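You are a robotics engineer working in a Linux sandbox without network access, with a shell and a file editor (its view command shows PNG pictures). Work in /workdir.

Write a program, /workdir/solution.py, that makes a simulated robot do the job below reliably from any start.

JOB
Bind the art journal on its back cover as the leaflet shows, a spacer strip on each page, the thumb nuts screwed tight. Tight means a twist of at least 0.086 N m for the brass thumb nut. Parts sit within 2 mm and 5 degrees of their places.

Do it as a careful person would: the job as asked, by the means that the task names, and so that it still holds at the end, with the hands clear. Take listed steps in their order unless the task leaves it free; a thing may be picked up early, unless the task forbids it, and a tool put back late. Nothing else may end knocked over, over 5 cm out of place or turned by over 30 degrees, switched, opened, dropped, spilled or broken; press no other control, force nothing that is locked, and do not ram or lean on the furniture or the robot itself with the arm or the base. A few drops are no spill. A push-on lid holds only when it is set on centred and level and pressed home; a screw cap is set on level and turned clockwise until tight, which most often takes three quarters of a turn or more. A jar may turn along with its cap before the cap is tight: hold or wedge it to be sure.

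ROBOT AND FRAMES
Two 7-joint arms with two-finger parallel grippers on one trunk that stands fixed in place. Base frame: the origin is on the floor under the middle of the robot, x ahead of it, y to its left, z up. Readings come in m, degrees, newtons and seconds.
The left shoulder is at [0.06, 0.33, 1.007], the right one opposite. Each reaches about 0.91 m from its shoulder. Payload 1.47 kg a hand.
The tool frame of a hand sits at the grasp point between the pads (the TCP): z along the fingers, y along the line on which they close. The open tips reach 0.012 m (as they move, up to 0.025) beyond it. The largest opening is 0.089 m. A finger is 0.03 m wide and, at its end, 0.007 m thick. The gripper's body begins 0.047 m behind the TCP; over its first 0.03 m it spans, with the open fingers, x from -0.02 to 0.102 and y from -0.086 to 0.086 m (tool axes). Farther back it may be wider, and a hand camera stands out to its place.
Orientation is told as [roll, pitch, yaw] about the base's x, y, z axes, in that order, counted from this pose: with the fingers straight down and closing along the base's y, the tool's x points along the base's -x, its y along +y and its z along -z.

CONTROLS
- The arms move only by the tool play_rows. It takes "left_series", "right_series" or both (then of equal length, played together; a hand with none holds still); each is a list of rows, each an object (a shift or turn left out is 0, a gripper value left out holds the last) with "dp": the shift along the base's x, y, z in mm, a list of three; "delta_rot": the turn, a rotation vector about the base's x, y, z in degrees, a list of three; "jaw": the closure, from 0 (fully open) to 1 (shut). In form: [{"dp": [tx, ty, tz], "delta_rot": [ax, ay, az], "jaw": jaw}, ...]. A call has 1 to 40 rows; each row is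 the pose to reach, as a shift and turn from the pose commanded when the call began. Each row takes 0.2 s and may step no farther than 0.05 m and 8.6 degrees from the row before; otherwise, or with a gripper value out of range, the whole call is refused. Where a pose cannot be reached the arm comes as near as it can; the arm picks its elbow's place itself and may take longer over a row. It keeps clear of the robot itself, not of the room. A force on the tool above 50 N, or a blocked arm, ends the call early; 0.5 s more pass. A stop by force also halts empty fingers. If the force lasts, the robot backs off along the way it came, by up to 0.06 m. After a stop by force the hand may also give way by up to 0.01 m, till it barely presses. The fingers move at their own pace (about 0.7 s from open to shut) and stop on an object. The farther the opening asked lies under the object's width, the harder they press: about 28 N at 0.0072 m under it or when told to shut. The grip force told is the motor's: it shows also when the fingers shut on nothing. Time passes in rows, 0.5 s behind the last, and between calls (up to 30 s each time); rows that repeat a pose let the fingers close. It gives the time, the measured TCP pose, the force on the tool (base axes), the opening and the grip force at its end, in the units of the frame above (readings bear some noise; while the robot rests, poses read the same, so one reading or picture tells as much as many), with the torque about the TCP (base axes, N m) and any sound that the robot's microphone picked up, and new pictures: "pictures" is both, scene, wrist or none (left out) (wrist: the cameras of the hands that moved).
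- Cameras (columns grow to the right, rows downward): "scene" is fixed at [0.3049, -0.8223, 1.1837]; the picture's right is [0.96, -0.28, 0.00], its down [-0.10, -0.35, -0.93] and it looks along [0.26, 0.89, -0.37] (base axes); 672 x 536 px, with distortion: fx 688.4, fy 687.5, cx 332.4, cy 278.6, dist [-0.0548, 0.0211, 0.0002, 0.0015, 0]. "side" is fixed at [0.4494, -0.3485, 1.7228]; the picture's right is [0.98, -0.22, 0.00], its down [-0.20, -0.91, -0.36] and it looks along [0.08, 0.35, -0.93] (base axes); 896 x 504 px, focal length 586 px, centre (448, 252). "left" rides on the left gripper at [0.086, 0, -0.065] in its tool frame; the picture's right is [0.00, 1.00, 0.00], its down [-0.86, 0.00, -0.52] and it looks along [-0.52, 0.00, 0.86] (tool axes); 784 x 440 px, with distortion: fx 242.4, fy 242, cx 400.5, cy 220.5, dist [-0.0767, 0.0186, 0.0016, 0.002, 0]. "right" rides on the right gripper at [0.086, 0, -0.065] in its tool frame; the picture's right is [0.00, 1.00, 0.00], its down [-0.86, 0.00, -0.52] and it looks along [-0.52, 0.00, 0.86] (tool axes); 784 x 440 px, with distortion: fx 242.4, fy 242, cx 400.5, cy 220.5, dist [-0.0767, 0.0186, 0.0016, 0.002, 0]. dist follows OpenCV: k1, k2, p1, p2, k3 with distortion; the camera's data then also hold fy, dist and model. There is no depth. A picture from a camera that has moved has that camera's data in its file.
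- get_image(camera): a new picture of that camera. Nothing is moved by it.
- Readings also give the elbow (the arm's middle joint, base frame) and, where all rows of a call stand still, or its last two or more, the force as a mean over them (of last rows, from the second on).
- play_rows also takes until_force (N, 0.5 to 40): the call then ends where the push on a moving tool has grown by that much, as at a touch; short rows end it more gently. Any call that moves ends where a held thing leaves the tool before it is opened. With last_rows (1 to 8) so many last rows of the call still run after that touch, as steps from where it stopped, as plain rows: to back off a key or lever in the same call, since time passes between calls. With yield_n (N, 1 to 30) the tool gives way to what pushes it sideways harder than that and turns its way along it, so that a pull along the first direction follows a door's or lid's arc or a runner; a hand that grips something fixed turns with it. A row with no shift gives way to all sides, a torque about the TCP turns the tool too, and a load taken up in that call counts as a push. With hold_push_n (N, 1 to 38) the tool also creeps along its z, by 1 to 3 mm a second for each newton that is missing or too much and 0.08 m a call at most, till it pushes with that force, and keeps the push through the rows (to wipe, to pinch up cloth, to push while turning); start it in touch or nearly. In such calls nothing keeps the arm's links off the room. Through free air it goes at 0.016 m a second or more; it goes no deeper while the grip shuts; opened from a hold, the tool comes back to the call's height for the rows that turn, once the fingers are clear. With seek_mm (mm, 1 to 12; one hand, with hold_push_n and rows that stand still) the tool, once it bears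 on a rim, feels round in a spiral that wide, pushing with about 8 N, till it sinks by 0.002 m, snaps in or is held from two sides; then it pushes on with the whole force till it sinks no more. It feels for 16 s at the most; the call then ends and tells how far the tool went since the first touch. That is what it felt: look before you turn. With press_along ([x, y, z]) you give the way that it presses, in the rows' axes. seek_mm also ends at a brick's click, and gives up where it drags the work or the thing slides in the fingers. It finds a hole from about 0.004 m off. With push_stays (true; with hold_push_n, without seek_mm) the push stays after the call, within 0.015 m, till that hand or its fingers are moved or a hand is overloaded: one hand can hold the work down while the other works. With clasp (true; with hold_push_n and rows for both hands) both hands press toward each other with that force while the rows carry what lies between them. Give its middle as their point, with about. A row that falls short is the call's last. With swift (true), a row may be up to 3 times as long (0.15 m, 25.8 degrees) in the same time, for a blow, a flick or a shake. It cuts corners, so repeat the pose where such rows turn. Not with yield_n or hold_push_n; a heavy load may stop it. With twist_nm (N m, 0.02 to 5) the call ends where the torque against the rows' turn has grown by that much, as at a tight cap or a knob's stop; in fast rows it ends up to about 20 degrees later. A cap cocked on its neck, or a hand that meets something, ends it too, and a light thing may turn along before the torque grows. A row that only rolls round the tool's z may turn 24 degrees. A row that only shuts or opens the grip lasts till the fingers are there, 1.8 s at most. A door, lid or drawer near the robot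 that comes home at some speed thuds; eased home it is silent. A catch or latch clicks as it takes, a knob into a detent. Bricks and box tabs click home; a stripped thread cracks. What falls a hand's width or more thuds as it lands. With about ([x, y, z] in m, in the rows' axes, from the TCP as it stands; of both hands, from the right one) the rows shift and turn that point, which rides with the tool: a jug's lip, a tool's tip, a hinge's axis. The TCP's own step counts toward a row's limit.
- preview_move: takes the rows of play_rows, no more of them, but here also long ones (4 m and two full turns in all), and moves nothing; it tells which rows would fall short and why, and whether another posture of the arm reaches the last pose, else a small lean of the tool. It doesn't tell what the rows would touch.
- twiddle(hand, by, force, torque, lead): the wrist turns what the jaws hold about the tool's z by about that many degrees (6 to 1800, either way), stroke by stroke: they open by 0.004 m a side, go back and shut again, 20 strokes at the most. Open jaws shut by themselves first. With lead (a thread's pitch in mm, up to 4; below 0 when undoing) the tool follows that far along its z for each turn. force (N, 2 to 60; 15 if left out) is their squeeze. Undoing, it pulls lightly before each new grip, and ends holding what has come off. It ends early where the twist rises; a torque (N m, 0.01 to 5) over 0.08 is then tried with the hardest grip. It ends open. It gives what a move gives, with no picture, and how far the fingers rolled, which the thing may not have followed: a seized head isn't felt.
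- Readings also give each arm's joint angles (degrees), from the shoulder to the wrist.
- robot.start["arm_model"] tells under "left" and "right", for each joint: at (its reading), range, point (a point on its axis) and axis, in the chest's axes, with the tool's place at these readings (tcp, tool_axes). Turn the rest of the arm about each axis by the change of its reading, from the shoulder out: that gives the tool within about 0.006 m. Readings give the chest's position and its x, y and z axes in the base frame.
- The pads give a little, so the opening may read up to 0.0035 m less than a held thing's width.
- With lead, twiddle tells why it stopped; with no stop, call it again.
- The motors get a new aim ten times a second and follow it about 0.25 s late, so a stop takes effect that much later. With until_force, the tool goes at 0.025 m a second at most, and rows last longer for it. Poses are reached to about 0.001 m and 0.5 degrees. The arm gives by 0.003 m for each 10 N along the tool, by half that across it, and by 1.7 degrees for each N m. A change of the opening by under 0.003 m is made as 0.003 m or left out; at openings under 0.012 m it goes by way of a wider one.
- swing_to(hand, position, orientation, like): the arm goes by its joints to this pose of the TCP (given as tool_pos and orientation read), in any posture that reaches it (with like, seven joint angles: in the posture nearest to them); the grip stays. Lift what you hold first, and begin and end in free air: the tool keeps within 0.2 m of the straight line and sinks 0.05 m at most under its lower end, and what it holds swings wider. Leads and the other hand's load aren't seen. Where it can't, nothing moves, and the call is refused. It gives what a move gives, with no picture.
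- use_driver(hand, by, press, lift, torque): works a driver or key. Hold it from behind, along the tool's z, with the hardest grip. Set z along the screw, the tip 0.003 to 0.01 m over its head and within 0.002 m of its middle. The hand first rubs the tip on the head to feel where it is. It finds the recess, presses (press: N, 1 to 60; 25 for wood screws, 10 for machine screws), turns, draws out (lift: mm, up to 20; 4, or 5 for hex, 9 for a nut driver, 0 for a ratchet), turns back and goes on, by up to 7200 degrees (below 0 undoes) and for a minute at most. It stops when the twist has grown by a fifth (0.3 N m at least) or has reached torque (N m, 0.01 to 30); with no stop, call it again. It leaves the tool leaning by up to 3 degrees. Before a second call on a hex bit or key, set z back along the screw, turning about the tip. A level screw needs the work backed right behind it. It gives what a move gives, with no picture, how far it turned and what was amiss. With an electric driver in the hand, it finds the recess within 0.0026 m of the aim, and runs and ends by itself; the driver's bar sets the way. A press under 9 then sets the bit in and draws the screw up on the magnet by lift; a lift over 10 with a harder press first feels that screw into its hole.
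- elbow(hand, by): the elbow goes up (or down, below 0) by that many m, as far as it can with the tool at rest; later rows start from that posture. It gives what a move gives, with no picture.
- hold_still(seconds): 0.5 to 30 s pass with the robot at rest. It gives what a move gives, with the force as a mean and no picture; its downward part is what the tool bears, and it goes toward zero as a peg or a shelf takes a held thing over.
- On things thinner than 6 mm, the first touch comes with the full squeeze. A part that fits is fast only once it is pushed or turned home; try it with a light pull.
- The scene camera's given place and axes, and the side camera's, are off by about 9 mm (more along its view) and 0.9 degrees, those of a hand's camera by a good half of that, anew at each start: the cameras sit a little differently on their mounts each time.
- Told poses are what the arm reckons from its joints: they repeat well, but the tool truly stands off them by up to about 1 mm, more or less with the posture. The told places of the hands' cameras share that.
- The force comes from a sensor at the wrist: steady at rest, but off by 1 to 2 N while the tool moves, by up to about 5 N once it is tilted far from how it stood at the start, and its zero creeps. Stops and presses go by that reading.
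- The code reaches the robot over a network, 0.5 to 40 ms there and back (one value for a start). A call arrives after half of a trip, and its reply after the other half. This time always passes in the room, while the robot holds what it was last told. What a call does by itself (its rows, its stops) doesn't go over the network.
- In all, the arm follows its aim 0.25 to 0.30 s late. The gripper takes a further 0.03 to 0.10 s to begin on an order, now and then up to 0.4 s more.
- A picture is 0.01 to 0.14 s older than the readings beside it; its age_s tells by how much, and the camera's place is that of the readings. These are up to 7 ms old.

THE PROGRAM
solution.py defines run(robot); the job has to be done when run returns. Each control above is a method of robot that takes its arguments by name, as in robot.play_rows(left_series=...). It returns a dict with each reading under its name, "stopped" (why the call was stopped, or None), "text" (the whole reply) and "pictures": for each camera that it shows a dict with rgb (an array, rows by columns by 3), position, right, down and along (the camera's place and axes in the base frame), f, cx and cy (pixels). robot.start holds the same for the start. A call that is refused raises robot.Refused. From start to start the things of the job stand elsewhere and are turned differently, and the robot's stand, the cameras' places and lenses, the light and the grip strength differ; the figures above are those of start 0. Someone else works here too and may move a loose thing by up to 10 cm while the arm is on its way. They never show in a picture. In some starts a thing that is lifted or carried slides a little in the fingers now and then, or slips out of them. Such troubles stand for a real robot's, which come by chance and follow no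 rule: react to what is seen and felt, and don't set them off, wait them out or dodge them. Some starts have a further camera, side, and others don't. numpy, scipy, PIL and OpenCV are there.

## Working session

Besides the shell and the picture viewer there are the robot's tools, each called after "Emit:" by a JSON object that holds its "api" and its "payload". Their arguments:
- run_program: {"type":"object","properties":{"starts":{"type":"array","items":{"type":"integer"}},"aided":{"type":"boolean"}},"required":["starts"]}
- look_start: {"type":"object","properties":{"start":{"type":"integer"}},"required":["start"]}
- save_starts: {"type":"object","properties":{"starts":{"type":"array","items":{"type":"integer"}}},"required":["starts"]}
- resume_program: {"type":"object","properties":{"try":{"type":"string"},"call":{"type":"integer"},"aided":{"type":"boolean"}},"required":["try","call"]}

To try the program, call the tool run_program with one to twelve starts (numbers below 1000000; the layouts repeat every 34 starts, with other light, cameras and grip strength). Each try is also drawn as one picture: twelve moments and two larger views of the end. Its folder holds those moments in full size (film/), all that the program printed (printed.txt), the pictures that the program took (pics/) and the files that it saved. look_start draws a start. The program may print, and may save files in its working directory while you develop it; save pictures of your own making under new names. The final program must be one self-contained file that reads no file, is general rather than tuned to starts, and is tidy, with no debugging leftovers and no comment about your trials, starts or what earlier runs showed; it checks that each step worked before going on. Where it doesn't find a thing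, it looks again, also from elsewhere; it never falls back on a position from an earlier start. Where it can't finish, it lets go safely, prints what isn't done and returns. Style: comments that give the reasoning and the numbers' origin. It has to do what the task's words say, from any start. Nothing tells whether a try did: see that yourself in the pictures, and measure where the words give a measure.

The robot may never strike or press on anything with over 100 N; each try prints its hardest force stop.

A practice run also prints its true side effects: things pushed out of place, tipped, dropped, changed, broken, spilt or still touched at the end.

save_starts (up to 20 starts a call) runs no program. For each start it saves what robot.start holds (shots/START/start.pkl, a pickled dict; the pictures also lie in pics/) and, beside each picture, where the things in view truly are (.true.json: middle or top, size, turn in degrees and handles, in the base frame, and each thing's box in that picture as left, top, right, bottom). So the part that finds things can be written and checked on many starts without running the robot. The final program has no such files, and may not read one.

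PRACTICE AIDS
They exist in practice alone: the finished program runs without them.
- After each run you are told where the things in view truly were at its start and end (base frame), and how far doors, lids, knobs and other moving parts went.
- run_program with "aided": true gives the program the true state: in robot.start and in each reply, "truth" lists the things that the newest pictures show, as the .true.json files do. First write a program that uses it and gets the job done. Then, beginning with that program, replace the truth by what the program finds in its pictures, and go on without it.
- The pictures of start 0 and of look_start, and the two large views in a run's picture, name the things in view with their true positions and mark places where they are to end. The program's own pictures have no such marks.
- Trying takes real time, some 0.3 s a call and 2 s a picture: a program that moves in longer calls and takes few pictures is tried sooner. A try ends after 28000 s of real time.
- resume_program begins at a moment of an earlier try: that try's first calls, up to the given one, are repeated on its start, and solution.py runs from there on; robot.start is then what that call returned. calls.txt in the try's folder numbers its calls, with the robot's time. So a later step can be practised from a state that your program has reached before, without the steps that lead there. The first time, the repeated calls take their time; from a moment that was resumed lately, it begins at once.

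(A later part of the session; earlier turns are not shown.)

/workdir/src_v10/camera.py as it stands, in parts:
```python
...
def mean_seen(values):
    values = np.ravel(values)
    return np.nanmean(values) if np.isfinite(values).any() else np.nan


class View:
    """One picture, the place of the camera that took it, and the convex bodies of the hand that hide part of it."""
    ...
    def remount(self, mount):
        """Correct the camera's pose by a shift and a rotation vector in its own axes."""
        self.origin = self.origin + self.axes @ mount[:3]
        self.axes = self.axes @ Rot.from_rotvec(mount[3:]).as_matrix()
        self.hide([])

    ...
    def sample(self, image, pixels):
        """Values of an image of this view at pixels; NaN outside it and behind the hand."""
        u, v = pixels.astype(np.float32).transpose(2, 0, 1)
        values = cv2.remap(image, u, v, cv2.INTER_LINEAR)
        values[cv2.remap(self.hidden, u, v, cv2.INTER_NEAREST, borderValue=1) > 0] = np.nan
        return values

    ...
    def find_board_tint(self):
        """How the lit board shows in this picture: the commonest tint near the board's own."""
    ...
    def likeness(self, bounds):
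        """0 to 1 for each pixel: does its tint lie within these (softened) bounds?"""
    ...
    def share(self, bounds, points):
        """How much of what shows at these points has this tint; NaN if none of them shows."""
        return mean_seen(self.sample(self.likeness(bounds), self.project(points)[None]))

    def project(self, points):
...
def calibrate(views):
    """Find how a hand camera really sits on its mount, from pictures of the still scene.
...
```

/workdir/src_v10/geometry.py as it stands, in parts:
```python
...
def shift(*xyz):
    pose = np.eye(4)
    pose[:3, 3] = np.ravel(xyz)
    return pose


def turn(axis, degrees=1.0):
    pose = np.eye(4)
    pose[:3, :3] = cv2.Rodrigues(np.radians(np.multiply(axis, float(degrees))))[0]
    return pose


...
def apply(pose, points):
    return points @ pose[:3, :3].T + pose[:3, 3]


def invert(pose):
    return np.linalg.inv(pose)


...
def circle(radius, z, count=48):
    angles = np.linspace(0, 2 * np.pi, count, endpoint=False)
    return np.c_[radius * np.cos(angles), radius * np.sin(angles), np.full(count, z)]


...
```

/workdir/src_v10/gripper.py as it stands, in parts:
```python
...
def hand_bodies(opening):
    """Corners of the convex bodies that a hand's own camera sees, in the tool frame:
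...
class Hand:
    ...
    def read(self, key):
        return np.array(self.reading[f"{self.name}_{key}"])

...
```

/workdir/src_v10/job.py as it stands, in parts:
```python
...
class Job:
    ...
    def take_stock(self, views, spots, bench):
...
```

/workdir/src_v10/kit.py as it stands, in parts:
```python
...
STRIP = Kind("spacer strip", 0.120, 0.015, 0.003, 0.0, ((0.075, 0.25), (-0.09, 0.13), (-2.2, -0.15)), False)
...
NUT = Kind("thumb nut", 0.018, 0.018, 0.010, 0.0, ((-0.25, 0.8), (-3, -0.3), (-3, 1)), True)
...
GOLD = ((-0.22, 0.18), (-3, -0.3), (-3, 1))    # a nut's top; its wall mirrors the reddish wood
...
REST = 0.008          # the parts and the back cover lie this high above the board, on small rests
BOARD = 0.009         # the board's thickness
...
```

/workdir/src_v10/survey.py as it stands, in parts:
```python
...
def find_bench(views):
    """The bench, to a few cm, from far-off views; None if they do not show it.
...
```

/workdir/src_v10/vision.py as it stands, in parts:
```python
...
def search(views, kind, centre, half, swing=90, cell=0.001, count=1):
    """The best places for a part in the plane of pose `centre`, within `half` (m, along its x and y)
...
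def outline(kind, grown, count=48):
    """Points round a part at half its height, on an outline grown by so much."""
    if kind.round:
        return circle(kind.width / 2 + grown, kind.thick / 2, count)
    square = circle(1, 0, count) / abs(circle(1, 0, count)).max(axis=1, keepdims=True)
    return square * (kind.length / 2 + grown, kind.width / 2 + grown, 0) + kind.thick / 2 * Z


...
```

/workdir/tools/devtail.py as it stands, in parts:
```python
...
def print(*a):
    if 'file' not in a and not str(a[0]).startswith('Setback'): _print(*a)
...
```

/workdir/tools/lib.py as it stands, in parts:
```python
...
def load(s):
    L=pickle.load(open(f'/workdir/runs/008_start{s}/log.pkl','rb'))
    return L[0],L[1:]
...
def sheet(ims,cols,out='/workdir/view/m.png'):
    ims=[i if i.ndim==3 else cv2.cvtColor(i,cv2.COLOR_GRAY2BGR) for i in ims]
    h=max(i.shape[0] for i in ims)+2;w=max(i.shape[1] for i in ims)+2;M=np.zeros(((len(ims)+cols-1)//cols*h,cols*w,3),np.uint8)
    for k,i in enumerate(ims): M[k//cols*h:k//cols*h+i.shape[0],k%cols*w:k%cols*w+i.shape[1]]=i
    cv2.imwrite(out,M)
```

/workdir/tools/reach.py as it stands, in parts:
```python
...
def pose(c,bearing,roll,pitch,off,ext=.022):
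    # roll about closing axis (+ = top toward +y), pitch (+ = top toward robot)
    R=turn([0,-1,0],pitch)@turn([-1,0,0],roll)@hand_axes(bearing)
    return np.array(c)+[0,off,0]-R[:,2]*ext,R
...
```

Emit:
{"api": "run_program", "payload": {"starts": [593933,35725,939650,522165,867912,280870,726442,61199,178150]}}

```text
start 593933: the program ran to its end; ended at 916 s after 508 calls; force stops 0; side effects: none; picture: runs/028_start593933/film.png
truly, at the start (base frame, m): blue page middle [0.542, 0.211, 0.76], turned -90.0 degrees; spacer strip middle [0.528, 0.051, 0.758], turned -90.0 degrees; yellow page middle [0.626, -0.261, 0.76], turned -90.0 degrees; spacer strip middle [0.528, -0.101, 0.758], turned -90.0 degrees; green page middle [0.71, 0.211, 0.76], turned -90.0 degrees; spacer strip middle [0.572, 0.051, 0.758], turned -90.0 degrees; pink page middle [0.626, 0.211, 0.76], turned -90.0 degrees; spacer strip middle [0.572, -0.101, 0.758], turned -90.0 degrees; front cover middle [0.71, -0.261, 0.758], turned -90.0 degrees; cream washer middle [0.542, -0.23, 0.758], turned -90.0 degrees; cream washer middle [0.542, -0.29, 0.758], turned -90.0 degrees; brass thumb nut middle [0.668, 0.069, 0.755], turned -144.0 degrees; brass thumb nut middle [0.721, 0.016, 0.755], turned -45.0 degrees; binding board middle [0.626, -0.025, 0.75], turned -90.0 degrees; back cover middle [0.648, -0.025, 0.776], turned -90.0 degrees; letter y block middle [0.591, -0.403, 0.762], turned -90.0 degrees
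truly, at the end (base frame, m): blue page middle [0.647, -0.025, 0.763], turned -90.0 degrees; spacer strip middle [0.667, -0.025, 0.775], turned -90.0 degrees; yellow page middle [0.647, -0.024, 0.768], turned -90.0 degrees; spacer strip middle [0.667, -0.025, 0.78], turned -90.0 degrees; green page middle [0.648, -0.025, 0.773], turned -90.0 degrees; spacer strip middle [0.666, -0.025, 0.764], turned -90.0 degrees; pink page middle [0.648, -0.025, 0.779], turned -90.0 degrees; spacer strip middle [0.667, -0.025, 0.769], turned -90.0 degrees; front cover middle [0.648, -0.025, 0.783], turned -90.0 degrees; cream washer middle [0.667, -0.067, 0.786], turned -91.0 degrees; cream washer middle [0.666, 0.017, 0.786], turned -91.0 degrees; brass thumb nut middle [0.667, 0.017, 0.794], turned -137.0 degrees; brass thumb nut middle [0.666, -0.067, 0.794], turned -106.0 degrees; letter u block middle [0.591, -0.499, 0.762], turned -90.0 degrees; letter k block middle [0.591, -0.451, 0.762], turned -90.0 degrees; letter y block middle [0.591, -0.403, 0.762], turned -90.0 degrees
The journal is bound.

start 35725: the program ran to its end; ended at 974 s after 556 calls; force stops 0; side effects: none; picture: runs/028_start35725/film.png
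truly, at the start (base frame, m): blue page middle [0.592, 0.261, 0.76], turned -90.0 degrees; spacer strip middle [0.578, 0.101, 0.758], turned -90.0 degrees; yellow page middle [0.676, -0.211, 0.76], turned -90.0 degrees; spacer strip middle [0.578, -0.051, 0.758], turned -90.0 degrees; green page middle [0.76, 0.261, 0.76], turned -90.0 degrees; spacer strip middle [0.622, 0.101, 0.758], turned -90.0 degrees; pink page middle [0.676, 0.261, 0.76], turned -90.0 degrees; spacer strip middle [0.622, -0.051, 0.758], turned -90.0 degrees; front cover middle [0.76, -0.211, 0.758], turned -90.0 degrees; cream washer middle [0.592, -0.18, 0.758], turned -90.0 degrees; cream washer middle [0.592, -0.24, 0.758], turned -90.0 degrees; brass thumb nut middle [0.751, 0.023, 0.755], turned 153.0 degrees; brass thumb nut middle [0.6, -0.282, 0.755], turned -144.0 degrees; letter y block middle [0.641, -0.353, 0.762], turned -90.0 degrees; letter k block middle [0.641, -0.401, 0.762], turned -90.0 degrees; letter e block middle [0.696, -0.353, 0.762], turned -90.0 degrees
truly, at the end (base frame, m): blue page middle [0.697, 0.025, 0.763], turned -90.0 degrees; spacer strip middle [0.716, 0.025, 0.775], turned -90.0 degrees; yellow page middle [0.697, 0.025, 0.768], turned -90.0 degrees; spacer strip middle [0.716, 0.025, 0.78], turned -90.0 degrees; green page middle [0.697, 0.025, 0.773], turned -90.0 degrees; spacer strip middle [0.716, 0.024, 0.764], turned -90.0 degrees; pink page middle [0.697, 0.025, 0.779], turned -90.0 degrees; spacer strip middle [0.716, 0.025, 0.769], turned -90.0 degrees; front cover middle [0.697, 0.025, 0.783], turned -90.0 degrees; cream washer middle [0.716, -0.017, 0.786], turned -150.0 degrees; cream washer middle [0.718, 0.067, 0.786], turned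 -150.0 degrees; brass thumb nut middle [0.717, -0.017, 0.794], turned -141.0 degrees; brass thumb nut middle [0.717, 0.067, 0.793], turned 115.0 degrees; letter u block middle [0.641, -0.449, 0.762], turned -90.0 degrees; letter k block middle [0.641, -0.401, 0.762], turned -90.0 degrees; letter y block middle [0.641, -0.353, 0.762], turned -90.0 degrees
The journal is bound.

start 939650: the program ran to its end; ended at 191 s after 116 calls; force stops 0; side effects: none; picture: runs/028_start939650/film.png
truly, at the start (base frame, m): blue page middle [0.542, 0.161, 0.76], turned -90.0 degrees; spacer strip middle [0.528, 0.001, 0.758], turned -90.0 degrees; yellow page middle [0.626, -0.311, 0.76], turned -90.0 degrees; spacer strip middle [0.528, -0.151, 0.758], turned -90.0 degrees; green page middle [0.71, 0.161, 0.76], turned -90.0 degrees; spacer strip middle [0.572, 0.001, 0.758], turned -90.0 degrees; pink page middle [0.626, 0.161, 0.76], turned -90.0 degrees; spacer strip middle [0.572, -0.151, 0.758], turned -90.0 degrees; front cover middle [0.71, -0.311, 0.758], turned -90.0 degrees; cream washer middle [0.542, -0.28, 0.758], turned -90.0 degrees; cream washer middle [0.542, -0.34, 0.758], turned -90.0 degrees; brass thumb nut middle [0.711, -0.181, 0.755], turned -78.0 degrees; brass thumb nut middle [0.523, -0.415, 0.746], turned -30.0 degrees; letter y block middle [0.591, -0.453, 0.762], turned -90.0 degrees; letter k block middle [0.591, -0.501, 0.762], turned -90.0 degrees; letter e block middle [0.646, -0.453, 0.762], turned -90.0 degrees
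truly, at the end (base frame, m): blue page middle [0.542, 0.161, 0.76], turned -90.0 degrees; spacer strip middle [0.528, 0.001, 0.758], turned -90.0 degrees; yellow page middle [0.626, -0.311, 0.76], turned -90.0 degrees; spacer strip middle [0.528, -0.151, 0.758], turned -90.0 degrees; green page middle [0.71, 0.161, 0.76], turned -90.0 degrees; spacer strip middle [0.572, 0.001, 0.758], turned -90.0 degrees; pink page middle [0.626, 0.161, 0.76], turned -90.0 degrees; spacer strip middle [0.572, -0.151, 0.758], turned -90.0 degrees; front cover middle [0.71, -0.311, 0.758], turned -90.0 degrees; cream washer middle [0.542, -0.28, 0.758], turned -90.0 degrees; cream washer middle [0.542, -0.34, 0.758], turned -90.0 degrees; brass thumb nut middle [0.711, -0.181, 0.755], turned -78.0 degrees; brass thumb nut middle [0.523, -0.415, 0.746], turned -30.0 degrees; letter k block middle [0.591, -0.501, 0.762], turned -90.0 degrees; letter y block middle [0.591, -0.453, 0.762], turned -90.0 degrees; letter u block middle [0.591, -0.549, 0.762], turned -90.0 degrees
Not done, since not all of the kit was found. Still to be put on: blue page, spacer strip, yellow page, spacer strip, green page, spacer strip, pink page, spacer strip, front cover, washer, washer, thumb nut, thumb nut.

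start 522165: the program ran to its end; ended at 926 s after 500 calls; force stops 0; side effects: none; picture: runs/028_start522165/film.png
truly, at the start (base frame, m): blue page middle [0.542, 0.311, 0.76], turned -90.0 degrees; spacer strip middle [0.528, 0.151, 0.758], turned -90.0 degrees; yellow page middle [0.626, -0.161, 0.76], turned -90.0 degrees; spacer strip middle [0.528, -0.001, 0.758], turned -90.0 degrees; green page middle [0.71, 0.311, 0.76], turned -90.0 degrees; spacer strip middle [0.572, 0.151, 0.758], turned -90.0 degrees; pink page middle [0.626, 0.311, 0.76], turned -90.0 degrees; spacer strip middle [0.572, -0.001, 0.758], turned -90.0 degrees; front cover middle [0.71, -0.161, 0.758], turned -90.0 degrees; cream washer middle [0.542, -0.13, 0.758], turned -90.0 degrees; cream washer middle [0.542, -0.19, 0.758], turned -90.0 degrees; brass thumb nut middle [0.707, -0.068, 0.755], turned -95.0 degrees; brass thumb nut middle [0.702, 0.041, 0.755], turned -110.0 degrees; back cover middle [0.648, 0.075, 0.776], turned -90.0 degrees; binding board middle [0.626, 0.075, 0.75], turned -90.0 degrees; letter y block middle [0.591, -0.303, 0.762], turned -90.0 degrees
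truly, at the end (base frame, m): blue page middle [0.648, 0.076, 0.763], turned -90.0 degrees; spacer strip middle [0.667, 0.076, 0.775], turned -90.0 degrees; yellow page middle [0.648, 0.076, 0.768], turned -90.0 degrees; spacer strip middle [0.667, 0.075, 0.78], turned -90.0 degrees; green page middle [0.648, 0.076, 0.773], turned -90.0 degrees; spacer strip middle [0.667, 0.075, 0.764], turned -90.0 degrees; pink page middle [0.648, 0.076, 0.779], turned -90.0 degrees; spacer strip middle [0.667, 0.076, 0.769], turned -90.0 degrees; front cover middle [0.648, 0.076, 0.783], turned -90.0 degrees; cream washer middle [0.667, 0.034, 0.786], turned -91.0 degrees; cream washer middle [0.666, 0.118, 0.786], turned -91.0 degrees; brass thumb nut middle [0.666, 0.118, 0.793], turned -162.0 degrees; brass thumb nut middle [0.667, 0.034, 0.794], turned -37.0 degrees; letter u block middle [0.591, -0.399, 0.762], turned -90.0 degrees; type holder middle [0.631, -0.555, 0.761], turned -90.0 degrees; letter k block middle [0.591, -0.351, 0.762], turned -90.0 degrees
The journal is bound.

start 867912: the program ran to its end; ended at 960 s after 533 calls; force stops 0; side effects: none; picture: runs/028_start867912/film.png
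truly, at the start (base frame, m): blue page middle [0.542, 0.261, 0.76], turned -90.0 degrees; spacer strip middle [0.528, 0.101, 0.758], turned -90.0 degrees; yellow page middle [0.626, -0.211, 0.76], turned -90.0 degrees; spacer strip middle [0.528, -0.051, 0.758], turned -90.0 degrees; green page middle [0.71, 0.261, 0.76], turned -90.0 degrees; spacer strip middle [0.572, 0.101, 0.758], turned -90.0 degrees; pink page middle [0.626, 0.261, 0.76], turned -90.0 degrees; spacer strip middle [0.572, -0.051, 0.758], turned -90.0 degrees; front cover middle [0.71, -0.211, 0.758], turned -90.0 degrees; cream washer middle [0.542, -0.18, 0.758], turned -90.0 degrees; cream washer middle [0.542, -0.24, 0.758], turned -90.0 degrees; brass thumb nut middle [0.72, 0.036, 0.755], turned 179.0 degrees; brass thumb nut middle [0.796, -0.261, 0.746], turned -82.0 degrees; letter y block middle [0.591, -0.353, 0.762], turned -90.0 degrees; letter k block middle [0.591, -0.401, 0.762], turned -90.0 degrees; letter e block middle [0.646, -0.353, 0.762], turned -90.0 degrees
truly, at the end (base frame, m): blue page middle [0.647, 0.025, 0.763], turned -90.0 degrees; spacer strip middle [0.667, 0.025, 0.775], turned -90.0 degrees; yellow page middle [0.648, 0.025, 0.768], turned -90.0 degrees; spacer strip middle [0.667, 0.025, 0.78], turned -90.0 degrees; green page middle [0.648, 0.026, 0.773], turned -90.0 degrees; spacer strip middle [0.667, 0.026, 0.764], turned -90.0 degrees; pink page middle [0.648, 0.026, 0.779], turned -90.0 degrees; spacer strip middle [0.667, 0.025, 0.769], turned -90.0 degrees; front cover middle [0.648, 0.026, 0.783], turned -90.0 degrees; cream washer middle [0.667, -0.016, 0.786], turned -93.0 degrees; cream washer middle [0.667, 0.067, 0.786], turned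 -137.0 degrees; brass thumb nut middle [0.667, -0.017, 0.794], turned -138.0 degrees; brass thumb nut middle [0.667, 0.067, 0.793], turned -80.0 degrees; letter u block middle [0.591, -0.449, 0.762], turned -90.0 degrees; letter k block middle [0.591, -0.401, 0.762], turned -90.0 degrees; letter s block middle [0.646, -0.449, 0.762], turned -90.0 degrees
The journal is bound.

start 280870: the program ran to its end; ended at 939 s after 523 calls; force stops 0; side effects: none; picture: runs/028_start280870/film.png
truly, at the start (base frame, m): blue page middle [0.542, 0.161, 0.76], turned -90.0 degrees; spacer strip middle [0.528, 0.001, 0.758], turned -90.0 degrees; yellow page middle [0.626, -0.311, 0.76], turned -90.0 degrees; spacer strip middle [0.528, -0.151, 0.758], turned -90.0 degrees; green page middle [0.71, 0.161, 0.76], turned -90.0 degrees; spacer strip middle [0.572, 0.001, 0.758], turned -90.0 degrees; pink page middle [0.626, 0.161, 0.76], turned -90.0 degrees; spacer strip middle [0.572, -0.151, 0.758], turned -90.0 degrees; front cover middle [0.71, -0.311, 0.758], turned -90.0 degrees; cream washer middle [0.542, -0.28, 0.758], turned -90.0 degrees; cream washer middle [0.542, -0.34, 0.758], turned -90.0 degrees; brass thumb nut middle [0.607, -0.171, 0.755], turned 128.0 degrees; brass thumb nut middle [0.614, 0.031, 0.755], turned 56.0 degrees; letter y block middle [0.591, -0.453, 0.762], turned -90.0 degrees; binding board middle [0.626, -0.075, 0.75], turned -90.0 degrees; back cover middle [0.648, -0.075, 0.776], turned -90.0 degrees
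truly, at the end (base frame, m): blue page middle [0.648, -0.075, 0.763], turned -90.0 degrees; spacer strip middle [0.667, -0.076, 0.775], turned -90.0 degrees; yellow page middle [0.648, -0.075, 0.768], turned -90.0 degrees; spacer strip middle [0.668, -0.076, 0.78], turned -90.0 degrees; green page middle [0.648, -0.075, 0.773], turned -90.0 degrees; spacer strip middle [0.667, -0.075, 0.764], turned -90.0 degrees; pink page middle [0.648, -0.075, 0.779], turned -90.0 degrees; spacer strip middle [0.667, -0.075, 0.769], turned -90.0 degrees; front cover middle [0.649, -0.075, 0.783], turned -90.0 degrees; cream washer middle [0.668, -0.117, 0.786], turned -91.0 degrees; cream washer middle [0.668, -0.033, 0.786], turned -90.0 degrees; brass thumb nut middle [0.667, -0.117, 0.794], turned 148.0 degrees; brass thumb nut middle [0.668, -0.033, 0.794], turned 69.0 degrees; letter k block middle [0.591, -0.501, 0.762], turned -90.0 degrees; letter y block middle [0.591, -0.453, 0.762], turned -90.0 degrees; letter u block middle [0.591, -0.549, 0.762], turned -90.0 degrees
The journal is bound.

start 726442: the program ran to its end; ended at 935 s after 519 calls; force stops 0; side effects: none; picture: runs/028_start726442/film.png
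truly, at the start (base frame, m): blue page middle [0.542, 0.261, 0.76], turned -90.0 degrees; spacer strip middle [0.528, 0.101, 0.758], turned -90.0 degrees; yellow page middle [0.626, -0.211, 0.76], turned -90.0 degrees; spacer strip middle [0.528, -0.051, 0.758], turned -90.0 degrees; green page middle [0.71, 0.261, 0.76], turned -90.0 degrees; spacer strip middle [0.572, 0.101, 0.758], turned -90.0 degrees; pink page middle [0.626, 0.261, 0.76], turned -90.0 degrees; spacer strip middle [0.572, -0.051, 0.758], turned -90.0 degrees; front cover middle [0.71, -0.211, 0.758], turned -90.0 degrees; cream washer middle [0.542, -0.18, 0.758], turned -90.0 degrees; cream washer middle [0.542, -0.24, 0.758], turned -90.0 degrees; brass thumb nut middle [0.717, 0.1, 0.755], turned -156.0 degrees; brass thumb nut middle [0.693, -0.105, 0.755], turned 100.0 degrees; binding board middle [0.626, 0.025, 0.75], turned -90.0 degrees; back cover middle [0.648, 0.025, 0.776], turned -90.0 degrees
truly, at the end (base frame, m): blue page middle [0.648, 0.024, 0.763], turned -90.0 degrees; spacer strip middle [0.667, 0.025, 0.775], turned -90.0 degrees; yellow page middle [0.648, 0.024, 0.768], turned -90.0 degrees; spacer strip middle [0.667, 0.025, 0.78], turned -90.0 degrees; green page middle [0.648, 0.025, 0.773], turned -90.0 degrees; spacer strip middle [0.667, 0.025, 0.764], turned -90.0 degrees; pink page middle [0.648, 0.025, 0.779], turned -90.0 degrees; spacer strip middle [0.667, 0.025, 0.769], turned -90.0 degrees; front cover middle [0.648, 0.024, 0.783], turned -90.0 degrees; cream washer middle [0.667, -0.017, 0.786], turned -91.0 degrees; cream washer middle [0.667, 0.066, 0.786], turned -135.0 degrees; brass thumb nut middle [0.667, -0.017, 0.794], turned -124.0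 degrees; brass thumb nut middle [0.667, 0.067, 0.794], turned 67.0 degrees; letter u block middle [0.591, -0.449, 0.762], turned -90.0 degrees; letter k block middle [0.591, -0.401, 0.762], turned -90.0 degrees; letter s block middle [0.646, -0.449, 0.762], turned -90.0 degrees
The journal is bound.

start 61199: the program ran to its end; ended at 934 s after 526 calls; force stops 0; side effects: none; picture: runs/028_start61199/film.png
truly, at the start (base frame, m): blue page middle [0.592, 0.211, 0.76], turned -90.0 degrees; spacer strip middle [0.578, 0.051, 0.758], turned -90.0 degrees; yellow page middle [0.676, -0.261, 0.76], turned -90.0 degrees; spacer strip middle [0.578, -0.101, 0.758], turned -90.0 degrees; green page middle [0.76, 0.211, 0.76], turned -90.0 degrees; spacer strip middle [0.622, 0.051, 0.758], turned -90.0 degrees; pink page middle [0.676, 0.211, 0.76], turned -90.0 degrees; spacer strip middle [0.622, -0.101, 0.758], turned -90.0 degrees; front cover middle [0.76, -0.261, 0.758], turned -90.0 degrees; cream washer middle [0.592, -0.23, 0.758], turned -90.0 degrees; cream washer middle [0.592, -0.29, 0.758], turned -90.0 degrees; brass thumb nut middle [0.72, -0.176, 0.755], turned 91.0 degrees; brass thumb nut middle [0.546, -0.183, 0.746], turned 70.0 degrees; letter y block middle [0.641, -0.403, 0.762], turned -90.0 degrees; letter e block middle [0.696, -0.403, 0.762], turned -90.0 degrees; letter k block middle [0.641, -0.451, 0.762], turned -90.0 degrees
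truly, at the end (base frame, m): blue page middle [0.697, -0.025, 0.763], turned -90.0 degrees; spacer strip middle [0.717, -0.024, 0.775], turned -90.0 degrees; yellow page middle [0.698, -0.025, 0.768], turned -90.0 degrees; spacer strip middle [0.717, -0.024, 0.78], turned -90.0 degrees; green page middle [0.698, -0.025, 0.773], turned -90.0 degrees; spacer strip middle [0.716, -0.025, 0.764], turned -90.0 degrees; pink page middle [0.698, -0.025, 0.779], turned -90.0 degrees; spacer strip middle [0.717, -0.025, 0.769], turned -90.0 degrees; front cover middle [0.698, -0.025, 0.783], turned -90.0 degrees; cream washer middle [0.717, -0.067, 0.786], turned -89.0 degrees; cream washer middle [0.716, 0.017, 0.786], turned -133.0 degrees; brass thumb nut middle [0.717, -0.067, 0.794], turned 108.0 degrees; brass thumb nut middle [0.717, 0.017, 0.794], turned 57.0 degrees; letter u block middle [0.641, -0.499, 0.762], turned -90.0 degrees; letter k block middle [0.641, -0.451, 0.762], turned -90.0 degrees; letter y block middle [0.641, -0.403, 0.762], turned -90.0 degrees
The journal is bound.

start 178150: the program ran to its end; ended at 936 s after 521 calls; force stops 0; side effects: none; picture: runs/028_start178150/film.png
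truly, at the start (base frame, m): blue page middle [0.592, 0.311, 0.76], turned -90.0 degrees; spacer strip middle [0.578, 0.151, 0.758], turned -90.0 degrees; yellow page middle [0.676, -0.161, 0.76], turned -90.0 degrees; spacer strip middle [0.578, -0.001, 0.758], turned -90.0 degrees; green page middle [0.76, 0.311, 0.76], turned -90.0 degrees; spacer strip middle [0.622, 0.151, 0.758], turned -90.0 degrees; pink page middle [0.676, 0.311, 0.76], turned -90.0 degrees; spacer strip middle [0.622, -0.001, 0.758], turned -90.0 degrees; front cover middle [0.76, -0.161, 0.758], turned -90.0 degrees; cream washer middle [0.592, -0.13, 0.758], turned -90.0 degrees; cream washer middle [0.592, -0.19, 0.758], turned -90.0 degrees; brass thumb nut middle [0.704, 0.224, 0.755], turned -34.0 degrees; brass thumb nut middle [0.575, -0.083, 0.755], turned 83.0 degrees; letter y block middle [0.641, -0.303, 0.762], turned -90.0 degrees; letter k block middle [0.641, -0.351, 0.762], turned -90.0 degrees; binding board middle [0.676, 0.075, 0.75], turned -90.0 degrees
truly, at the end (base frame, m): blue page middle [0.698, 0.075, 0.763], turned -90.0 degrees; spacer strip middle [0.717, 0.074, 0.775], turned -90.0 degrees; yellow page middle [0.698, 0.074, 0.768], turned -90.0 degrees; spacer strip middle [0.718, 0.074, 0.78], turned -90.0 degrees; green page middle [0.698, 0.075, 0.773], turned -90.0 degrees; spacer strip middle [0.717, 0.074, 0.764], turned -90.0 degrees; pink page middle [0.698, 0.074, 0.779], turned -90.0 degrees; spacer strip middle [0.717, 0.074, 0.769], turned -90.0 degrees; front cover middle [0.699, 0.074, 0.783], turned -90.0 degrees; cream washer middle [0.717, 0.033, 0.786], turned -60.0 degrees; cream washer middle [0.718, 0.116, 0.786], turned -122.0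 degrees; brass thumb nut middle [0.717, 0.032, 0.793], turned 14.0 degrees; brass thumb nut middle [0.717, 0.116, 0.793], turned 56.0 degrees; letter u block middle [0.641, -0.399, 0.762], turned -90.0 degrees; type holder middle [0.681, -0.555, 0.761], turned -90.0 degrees; letter k block middle [0.641, -0.351, 0.762], turned -90.0 degrees
The journal is bound.
```

```bash
cd /workdir; cp solution.py final_v10.py; cat src/survey.py; sed -n 46,140p src/camera.py; cat tools/lib.py; ls runs/028_start939650/pics | grep png | tr '\n' ' '; cat runs/028_start939650/pics/006_right.json
```

```text
# ---------------------------------------------------------------------------------------------
# Finding the things. `bench` is a level frame under the back cover's middle, x away from the robot.
# ---------------------------------------------------------------------------------------------
def find_bench(views):
    """The bench, to a few cm, from far-off views; None if they do not show it.

    The four pages show in the same place in all views only on the plane in which they lie. The
    back cover is the plate on that plane that is navy all over; the front one bears a label.
    """
    def pages_at(height):   # looked for in all that the arms can reach in front of the robot
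        shown, points = plan_view(views, [page.tint for page in PAGES], shift(0.65, 0, height), (0.40, 0.70), 0.006)
        scores = [cv2.blur(s, (11, 11)) for s in shown]
        return sum(s.max() for s in scores), [points.reshape(-1, 3)[s.argmax()] for s in scores]

    height = max(np.arange(0.60, 0.96, 0.02), key=lambda h: pages_at(h)[0])
    height = max(height + np.arange(-0.015, 0.016, 0.005), key=lambda h: pages_at(h)[0])
    pages, places = pages_at(height)
    middle = shift(np.mean(places, axis=0) - BLUE.thick * Z) @ turn(Z, -90)
    score, pose = search(views, BACK, middle, (0.30, 0.20), swing=45, cell=0.004)[0]
    return pose @ turn(Z, 90) if pages > 0 and score > 0.2 else None


def find_level(spots, bench):
    """The height of the pages' undersides: most of the texture near the bench is the art on them."""
    heights = spots[(abs(apply(invert(bench), spots)) < (0.15, 0.35, 0.06)).all(axis=1), 2]
    alike = abs(heights - heights[:, None]) < 0.003
    return np.median(heights[alike[alike.sum(axis=1).argmax()]]) - BLUE.thick


def find_leaflet(spots, bench):
    """The middle of the leaflet's lower edge (x across it, y up it, z out of it), or None: most
    of the textured spots above and behind the board lie on its plane."""
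    local = apply(invert(bench), spots)
    spots = spots[(local[:, 2] > 0.02) & (local[:, 0] > 0) & (np.linalg.norm(local, axis=1) < 0.5)]
    if len(spots) < 30:
        return None
    threes = spots[np.random.default_rng(0).integers(len(spots), size=(300, 3))]
    normals = np.cross(threes[:, 1] - threes[:, 0], threes[:, 2] - threes[:, 0])
    on = abs(spots @ normals.T - (threes[:, 0] * normals).sum(1)) < 0.003 * np.linalg.norm(normals, axis=1)
    spots = spots[on[:, on.sum(0).argmax()]]
    normal = np.linalg.svd(spots - spots.mean(0), full_matrices=False)[2][2]
    normal *= np.sign(normal[2])
    across = unit(np.cross(Z, normal))
    pose = shift(spots.mean(0))
    pose[:3, :3] = np.transpose([across, np.cross(normal, across), normal])
    # Its margins are blank, so it is taken to stand as nearly behind the book as the print allows.
    printed, half = apply(invert(pose), spots)[:, 0], LEAFLET[0] / 2
    middle = np.clip((invert(pose) @ bench)[0, 3], np.percentile(printed, 99) - half, np.percentile(printed, 1) + half)
    return pose @ shift(middle, (bench[2, 3] - REST - pose[2, 3]) / pose[2, 1], 0)


def covers(kind, pose, point, margin=0.0):
    return (abs(apply(invert(pose), point)[:2]) < (kind.length / 2 + margin, kind.width / 2 + margin)).all()


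def find_parts(views, kind, bench, others, drops):
    """All parts of a kind that lie flat, these `drops` under the height of the rests, as (score, pose),
    the best first. `others` are parts known to be there, whose art must not be mistaken for one."""
    least = {STRIP: 0.5, WASHER: 0.6, NUT: 0.5}.get(kind, 0.3)   # between a part's score and the best of the clutter
    found = [hit for drop in drops
             for hit in search(views, kind, bench @ shift(0, 0, -drop) @ turn(Z, -90), (0.42, 0.25), cell=0.002, count=12)]
    parts = []
    for score, pose in sorted(found, key=lambda hit: -hit[0]):
        taken = [(part.kind, part.pose) for part in others] + [(kind, known) for _, known in parts]
        if score < least or any(covers(*known, pose[:3, 3], 0.004) for known in taken):
            continue
        top = apply(pose, circle(0.005, kind.thick))
        if kind is not NUT or mean_seen([view.share(GOLD, top) for view in views]) > 0.3:
            parts.append((score, pose))
    return parts


class Part:
    def __init__(self, kind, pose):
        self.kind, self.pose = kind, pose
        self.home = pose   # where it lay at first, on its rests
        self.lost = False  # if so, the pose is only where it was last known to be
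        self.missed = []   # poses in which a hand failed to get hold of it
        self.aimed_at = []   # places toward which it was pushed
    @cached_property
    def colour(self):
        return cv2.GaussianBlur(self.rgb.astype(np.float32), (0, 0), 0.6)

    def raw_tint(self):
        red, green, blue = np.log(self.colour + 4).transpose(2, 0, 1)
        return np.dstack([red - green, blue - green, green])

    def find_board_tint(self):
        """How the lit board shows in this picture: the commonest tint near the board's own."""
        some, board = self.raw_tint()[::3, ::3].reshape(-1, 3), np.array(BOARD_TINT)
        for spread in (0.13, 0.08, 0.06):
            alike = some[np.hypot(some[:, 0] - board[0], (some[:, 1] - board[1]) / 1.5) < spread]
            if len(alike) > 50:
                board = np.median(alike[alike[:, 2] >= np.percentile(alike[:, 2], 70)], axis=0)
        return board

    @cached_property
    def tint(self):
        """The tint against the board's. Shade is lit by the warm room, so it is redder and less blue; that is taken out."""
        tint = self.raw_tint() - (self.find_board_tint() if self.board is None else self.board)
        return (tint + tint[..., 2:].clip(-1.5, 0) * (0.07, -0.1, 0)).astype(np.float32)

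    def likeness(self, bounds):
        """0 to 1 for each pixel: does its tint lie within these (softened) bounds?"""
        if bounds not in self.alike:
            alike = np.ones(self.hidden.shape, np.float32)
            for channel, (low, high) in zip(self.tint.transpose(2, 0, 1), bounds):
                for bound, inward in ((low, 1), (high, -1)):
                    soft = inward * (0.025 + 0.12 * abs(bound))
                    alike *= ramp(channel, bound - soft, bound + soft)
            if bounds in (NUT.tint, GOLD):   # the highlight on brass has the colour of the lamp
                alike[binary_fill_holes(alike > 0.5) & (self.tint[..., 2] > 0)] = 1.0
            self.alike[bounds] = (255 * alike).astype(np.uint8)   # a dozen views keep a dozen of these each
        return self.alike[bounds] / np.float32(255)

    def share(self, bounds, points):
        """How much of what shows at these points has this tint; NaN if none of them shows."""
        return mean_seen(self.sample(self.likeness(bounds), self.project(points)[None]))

    def project(self, points):
        local = (points - self.origin) @ self.axes
        xy = np.clip(local[..., :2] / np.maximum(local[..., 2:], 1e-4), -4.0, 4.0)
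        x, y = xy[..., 0], xy[..., 1]
        k1, k2, p1, p2, k3 = self.dist
        r2 = x * x + y * y
        gain = 1 + r2 * (k1 + r2 * (k2 + r2 * k3))
        return np.stack([x * gain + 2 * p1 * x * y + p2 * (r2 + 2 * x * x),
                         y * gain + 2 * p2 * x * y + p1 * (r2 + 2 * y * y)], -1) * self.focal + self.centre

    def rays(self, pixels):
        """Unit rays through pixels, in the camera's own axes."""
        flat = cv2.undistortPointsIter(((pixels - self.centre) / self.focal)[:, None], np.eye(3), self.dist,
                                       None, None, (cv2.TERM_CRITERIA_COUNT, 30, 0))[:, 0]
        return unit(np.c_[flat, np.ones(len(flat))])


def calibrate(views):
    """Find how a hand camera really sits on its mount, from pictures of the still scene.

    Two rays to the same spot of texture must meet; the mount is chosen so that they do. Returns
    the mount's correction and the spots' places, or None if the pictures do not settle it.
    """
    sift = cv2.SIFT_create(contrastThreshold=0.015, enable_precise_upscale=True)
    features = []
    for view in views:
        spots, marks = sift.detectAndCompute(cv2.cvtColor(view.rgb, cv2.COLOR_RGB2GRAY), 1 - view.hidden)
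        features.append((view.rays(np.array([s.pt for s in spots])), marks))
    pairs = [(i, j, features[i][0][best.queryIdx], features[j][0][best.trainIdx])
             for i in range(len(views)) for j in range(i)
             for best, second in cv2.BFMatcher().knnMatch(features[i][1], features[j][1], k=2)
             if best.distance < 0.7 * second.distance]
    first, second, ray1, ray2 = map(np.array, zip(*pairs))
    origins, axes = np.array([v.origin for v in views]), np.array([v.axes for v in views])

    def meet(mount):
        origin, frame = origins + axes @ mount[:3], axes @ Rot.from_rotvec(mount[3:]).as_matrix()
        a, b = np.einsum("nij,nj->ni", frame[first], ray1), np.einsum("nij,nj->ni", frame[second], ray2)
        base, normal = origin[second] - origin[first], np.cross(a, b)
        sine = np.linalg.norm(normal, axis=1) + 1e-9
        far1, far2 = ((np.cross(base, r) * normal).sum(1) / sine ** 2 for r in (b, a))
        miss = (base * normal).sum(1) / sine / np.hypot(far1, far2) * views[0].focal[0]
        sound = (np.minimum(far1, far2) > 0.08) & (np.maximum(far1, far2) < 1.5) & (sine > 0.05)
        return miss, sound, origin[first] + a * far1[:, None]

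    mount = np.zeros(6)
    for pixels in (6.0, 1.5, 0.5):
        miss, sound, _ = meet(mount)
        keep = sound & (abs(miss) < 3 * pixels)
        fit = least_squares(lambda m: meet(m)[0][keep], mount, loss="cauchy", f_scale=pixels, x_scale=0.002)
        mount = fit.x
    miss, sound, places = meet(mount)
    keep = sound & (abs(miss) < 0.7)
    doubt = 0.4 * np.sqrt(np.diag(np.linalg.pinv(fit.jac.T @ fit.jac)))   # for rays good to 0.4 pixels
    return (mount, places[keep]) if keep.sum() > 100 and doubt[:3].max() < 0.0006 else None
import pickle,sys,time,glob,os,json
for f in ('head','geometry','kit','gripper','camera','vision','survey','room','plan','job'):
    if os.path.exists(f'/workdir/src/{f}.py'): exec(compile(open(f'/workdir/src/{f}.py').read(),f'/workdir/src/{f}.py','exec'))
np.set_printoptions(suppress=True,linewidth=200,precision=3)
STARTS=[0,5,8,11,17,19,22,23,29,31]
KINDS={'blue page':BLUE,'yellow page':YELLOW,'green page':GREEN,'pink page':PINK,'spacer strip':STRIP,'front cover':FRONT,'back cover':BACK,'cream washer':WASHER,'brass thumb nut':NUT}
def load(s):
    L=pickle.load(open(f'/workdir/runs/008_start{s}/log.pkl','rb'))
    return L[0],L[1:]
def toolpose(st,n):
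    T=shift(st[n+'_tool_pos']);T[:3,:3]=Rot.from_euler('xyz',st[n+'_orientation'],degrees=True).as_matrix()@np.diag([-1.,1,-1]);return T
def mkview(p,mount,st=None,n=None):
    st=st or p['state'];n=n or p['cam'];v=View(p)
    if n in('left','right'):
        v.tool=toolpose(st,n);v.bodies=[apply(v.tool,b) for b in hand_bodies(st[n+'_gripper_width'])];v.remount(np.zeros(6) if mount is None else mount)
    v.state=st;v.cam=n;return v
def mounts(): return pickle.load(open('/workdir/view/mounts.pkl','rb'))
def views(s,n=None):
    info,P=load(s);M=mounts()
    return info,[mkview(p,M[s,p['cam']][0]) for p in P if not n or p['cam']==n]
def truth(s):
    th={}
    for f in glob.glob(f'/workdir/shots/{s%34}/pics/*.true.json'):
        for t in json.load(open(f))['things']: th[(t['name'],tuple(t['centre']))]=t
    return list(th.values())
def tpose(t): return shift(*t['centre'][:2],t['foot_top_z'][0])@turn(Z,t['yaw'])
def draw(v,items,scale=2,pad=25,gamma=.7):
    im=cv2.resize((255*(v.rgb[:,:,::-1]/255.)**gamma).astype(np.uint8),None,fx=scale,fy=scale,interpolation=cv2.INTER_CUBIC);allp=[]
    for kind,pose,col in items:
        uv=(v.project(apply(pose,edges_of(kind,pose,v,kind is WASHER)[0]))+.5)*scale-.5;allp.append(uv)
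        for q in uv[::1 if not kind.round else 2].round().astype(int):
            if 0<=q[0]<im.shape[1] and 0<=q[1]<im.shape[0]: im[q[1],q[0]]=col;im[q[1],max(q[0]-1,0)]=col
    if pad is None: return im
    uv=np.vstack(allp);a=np.maximum(uv.min(0)-pad*scale,0).astype(int);b=(uv.max(0)+pad*scale).astype(int)
    return im[a[1]:b[1],a[0]:b[0]]
def sheet(ims,cols,out='/workdir/view/m.png'):
    ims=[i if i.ndim==3 else cv2.cvtColor(i,cv2.COLOR_GRAY2BGR) for i in ims]
    h=max(i.shape[0] for i in ims)+2;w=max(i.shape[1] for i in ims)+2;M=np.zeros(((len(ims)+cols-1)//cols*h,cols*w,3),np.uint8)
    for k,i in enumerate(ims): M[k//cols*h:k//cols*h+i.shape[0],k%cols*w:k%cols*w+i.shape[1]]=i
    cv2.imwrite(out,M)
000_left.png 000_right.png 000_scene.png 000_side.png 007_right.png 010_right.png 014_right.png 017_right.png 021_right.png 025_right.png 030_left.png 034_left.png 037_left.png 041_left.png 045_left.png 048_left.png 053_right.png 057_right.png 060_right.png 064_right.png 067_right.png 071_right.png 076_left.png 080_left.png 083_left.png 087_left.png 090_left.png 094_left.png 099_right.png 102_right.png 106_right.png 109_right.png 113_right.png 116_right.png 121_left.png 124_left.png 128_left.png 131_left.png 134_left.png 138_left.png cat: runs/028_start939650/pics/006_right.json: No such file or directory
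```

```bash
cd /workdir && cat runs/028_start939650/pics/007_right.json; cat > tools/surv.py <<'E'
# replay the survey of a non-dev run from its pictures
exec(open('/workdir/tools/lib.py').read())
def picture(f):
    p=json.load(open(f[:-4]+'.json')); p=p.get('camera_data',p); p['rgb']=cv2.imread(f)[:,:,::-1].copy(); return p
CAM=np.eye(4); CAM[:3,3]=(.086,0,-.065); CAM[:3,:3]=Rot.from_matrix(np.transpose([(0,1,0),(-.857,0,-.515),(-.515,0,.857)])).as_matrix()
def handview(f):
    p=picture(f); v=View(p); T=np.eye(4); T[:3,:3]=v.axes; T[:3,3]=v.origin; T=T@invert(CAM)
    return View(p,[apply(T,b) for b in hand_bodies(.089)])
def survey_views(d,rounds=1):
    F=sorted(glob.glob(d+'/pics/*.png'),key=lambda f:int(os.path.basename(f).split('_')[0]))
    first=[handview(f) if f.endswith(('left.png','right.png')) else View(picture(f)) for f in F if os.path.basename(f).startswith('000')]
    later=[f for f in F if not os.path.basename(f).startswith('000')][:12*rounds]
    bench=find_bench(first); V=[]; S=[]
    for n in ('right','left'):
        vs=[handview(f) for f in later if f.endswith(n+'.png')]
        c=calibrate(vs[:6]); 
        if c is None: print('no calibration',n); continue
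        tint=np.median([v.find_board_tint() for v in vs[:6]],axis=0)
        for v in vs: v.remount(c[0]); v.board=tint
        V+=vs; S.append(c[1])
    return V,np.vstack(S),bench
E
cat > /tmp/s1.py <<'E'
exec(open('/workdir/tools/surv.py').read())
V,S,bench=survey_views('/workdir/runs/028_start939650',3)
print(bench[:3,3],len(S))
for vs in (V[:6]+V[18:24],V):
    job=Job.__new__(Job); print(job.take_stock(vs,S,bench),[(p.kind.name,(p.pose[:3,3]*1e3).round().tolist()) for p in job.loose])
    b=job.stack[0].pose@turn(Z,90)
    for drop in (REST,REST+BOARD):
        for sc,p in search(vs,NUT,b@shift(0,0,-drop)@turn(Z,-90),(.42,.25),cell=.002,count=4):
            print(drop,round(sc,2),p[:3,3]*1e3,round(mean_seen([v.share(GOLD,apply(p,circle(.005,.01))) for v in vs]),2))
P=shift(.523,-.415,.740)
ims=[]
for v in V[:18]:
    u=v.project(P[:3,3]+(0,0,.005)).round().astype(int)
    if 25<u[0]<759 and 25<u[1]<415:
        c=(slice(u[1]-25,u[1]+25),slice(u[0]-25,u[0]+25))
        ims.append(np.vstack([cv2.resize(x,None,fx=3,fy=3,interpolation=cv2.INTER_CUBIC) for x in (v.rgb[c][...,::-1],np.dstack([(255*v.likeness(NUT.tint)[c]).astype(np.uint8),(255*v.likeness(GOLD)[c]).astype(np.uint8),255*v.hidden[c]]))]))
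sheet(ims,7)
E
python3 /tmp/s1.py
```

```text
{"position": [0.5301, -0.165, 0.988], "right": [0.8467, 0.5003, 0.1813], "down": [0.3107, -0.7413, 0.5951], "along": [0.432, -0.4475, -0.783], "f": 242.4, "cx": 400.5, "cy": 220.5, "fy": 242.0, "dist": [-0.0767, 0.0186, 0.0016, 0.002, 0], "model": "radial", "age_s": 0.083}[ 0.655 -0.08   0.763] 1564
False [('blue page', [543.0, 161.0, 758.0]), ('spacer strip', [573.0, -151.0, 759.0]), ('spacer strip', [528.0, -151.0, 758.0]), ('yellow page', [627.0, -311.0, 758.0]), ('green page', [711.0, 161.0, 759.0]), ('pink page', [627.0, 161.0, 759.0]), ('front cover', [711.0, -311.0, 758.0]), ('washer', [542.0, -341.0, 758.0]), ('washer', [542.0, -280.0, 758.0]), ('thumb nut', [712.0, -181.0, 750.0]), ('thumb nut', [524.0, -415.0, 742.0])]
0.008 0.86 [ 712.647 -180.764  749.803] 0.97
0.008 0.75 [ 526.372 -408.539  749.803] 0.84
0.008 0.5 [ 606.553 -258.635  749.803] 1.0
0.008 0.48 [ 648.553 -258.686  749.803] 1.0
0.017 0.74 [ 524.367 -412.536  740.803] 0.9
0.017 0.63 [ 716.647 -180.768  740.803] 0.82
0.017 0.34 [ 650.553 -258.689  740.803] 0.91
0.017 0.34 [ 606.553 -258.635  740.803] 0.84
False [('blue page', [543.0, 161.0, 758.0]), ('spacer strip', [573.0, -151.0, 758.0]), ('spacer strip', [529.0, -151.0, 758.0]), ('yellow page', [627.0, -311.0, 758.0]), ('green page', [711.0, 161.0, 758.0]), ('pink page', [627.0, 161.0, 759.0]), ('front cover', [711.0, -311.0, 758.0]), ('washer', [542.0, -280.0, 758.0]), ('washer', [542.0, -341.0, 758.0]), ('thumb nut', [712.0, -181.0, 750.0]), ('thumb nut', [524.0, -416.0, 741.0])]
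0.008 0.86 [ 712.849 -180.813  749.657] 0.97
0.008 0.73 [ 526.834 -412.801  749.657] 0.65
0.008 0.49 [ 606.844 -258.806  749.657] 1.0
0.008 0.47 [ 648.844 -258.809  749.657] 1.0
0.017 0.83 [ 522.834 -416.801  740.657] 0.89
0.017 0.65 [ 716.849 -180.813  740.657] 0.8
0.017 0.33 [ 606.844 -260.806  740.657] 0.93
0.017 0.32 [ 606.837 -364.806  740.657] 0.99
```

```bash
cd /workdir && cat > /tmp/s2.py <<'E'
exec(open('/workdir/tools/surv.py').read())
V,S,bench=survey_views('/workdir/runs/028_start939650',1)
b=shift(.648,-.075,.7575)
print('board',V[0].board,V[6].board,[v.find_board_tint().round(2) for v in V])
for sc,p in search(V,STRIP,b@turn(Z,-90),(.42,.25),cell=.002,count=7): print(round(sc,2),p[:3,3]*1e3)
for i,v in enumerate(V):
    o=[]
    for x,y in ((.572,.001),(.528,.001),(.572,-.151),(.55,.001),(.6,.001)):
        pts=apply(shift(x,y,.759)@turn(Z,-90),outline(STRIP,-.005)); px=v.project(pts)[None]
        t=np.nanmedian(v.sample(v.tint,px)[0],axis=0); o.append(str(t.round(2))+'%.2f'%v.share(STRIP.tint,pts))
    print(i,' '.join(o))
ims=[]
for v in V[6:10]:
    ims+= [v.rgb[...,::-1][::1,100:700],(255*v.likeness(STRIP.tint)).astype(np.uint8)[:,100:700]]
sheet([cv2.resize(i,None,fx=.7,fy=.7) for i in ims],4)
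E
python3 /tmp/s2.py 2>&1 | grep -v -i warn; grep -n BOARD_TINT src/*.py
```

```text
  t=np.nanmedian(v.sample(v.tint,px)[0],axis=0); o.append(str(t.round(2))+'%.2f'%v.share(STRIP.tint,pts))
board [ 0.221 -0.378  4.934] [ 0.135 -0.351  4.646] [array([ 0.21, -0.37,  5.1 ], dtype=float32), array([ 0.22, -0.38,  4.94], dtype=float32), array([ 0.23, -0.38,  4.85], dtype=float32), array([ 0.22, -0.38,  4.89], dtype=float32), array([ 0.21, -0.38,  5.02], dtype=float32), array([ 0.23, -0.38,  4.93], dtype=float32), array([ 0.12, -0.33,  4.65], dtype=float32), array([ 0.11, -0.33,  4.51], dtype=float32), array([ 0.13, -0.35,  4.64], dtype=float32), array([ 0.14, -0.4 ,  4.67], dtype=float32), array([ 0.14, -0.35,  4.55], dtype=float32), array([ 0.16, -0.48,  4.74], dtype=float32)]
0.72 [ 572.  -151.   757.5]
0.68 [ 528.  -151.   757.5]
0.17 [ 580.  -385.   757.5]
0.16 [ 510.  -297.   757.5]
0.16 [ 508.  -185.   757.5]
0.15 [ 542.  -203.   757.5]
0.14 [ 412.  -377.   757.5]
0 [nan nan nan]nan [nan nan nan]nan [ 0.13 -0.01 -0.34]0.95 [nan nan nan]nan [nan nan nan]nan
1 [nan nan nan]nan [nan nan nan]nan [ 0.11 -0.   -0.54]0.92 [nan nan nan]nan [nan nan nan]nan
2 [nan nan nan]nan [nan nan nan]nan [ 0.11  0.   -0.54]0.94 [nan nan nan]nan [nan nan nan]nan
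3 [nan nan nan]nan [nan nan nan]nan [ 0.12 -0.   -0.48]0.94 [nan nan nan]nan [nan nan nan]nan
4 [ 0.12  0.01 -0.39]0.96 [ 0.12  0.01 -0.39]0.97 [ 0.12  0.   -0.43]0.97 [ 0.03 -0.03 -0.24]0.00 [ 0.03 -0.02 -0.07]0.00
5 [ 0.11  0.01 -0.39]0.96 [ 0.11  0.   -0.39]0.91 [ 0.12  0.   -0.43]0.98 [ 0.04 -0.01 -0.19]0.02 [ 0.02 -0.01 -0.04]0.03
6 [ 0.02  0.02 -0.02]0.00 [ 0.02  0.02 -0.09]0.00 [nan nan nan]nan [-0.08  0.06  0.14]0.00 [-0.09  0.03  0.29]0.00
7 [ 0.02  0.03 -0.19]0.00 [ 0.01  0.04 -0.14]0.00 [nan nan nan]nan [-0.11  0.1   0.14]0.00 [-0.1   0.03  0.18]0.00
8 [ 0.02  0.03 -0.14]0.00 [ 0.02  0.03 -0.13]0.00 [nan nan nan]nan [-0.09  0.05  0.1 ]0.00 [-0.1   0.04  0.17]0.00
9 [ 0.02  0.02 -0.08]0.00 [ 0.02  0.02 -0.07]0.00 [nan nan nan]nan [-0.09  0.05  0.15]0.00 [-0.12  0.04  0.32]0.00
10 [ 0.02  0.03 -0.11]0.00 [ 0.02  0.03 -0.11]0.00 [ 0.02  0.02 -0.02]0.00 [-0.08  0.04  0.12]0.00 [-0.11  0.04  0.23]0.00
11 [0.02 0.01 0.01]0.00 [0.03 0.02 0.01]0.00 [0.02 0.03 0.08]0.00 [-0.09  0.04  0.25]0.00 [-0.1   0.04  0.34]0.00
src/camera.py:4:BOARD_TINT = (0.23, -0.46, 5.0)   # the board's own tint, before a camera's cast and exposure
src/camera.py:56:        some, board = self.raw_tint()[::3, ::3].reshape(-1, 3), np.array(BOARD_TINT)
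```

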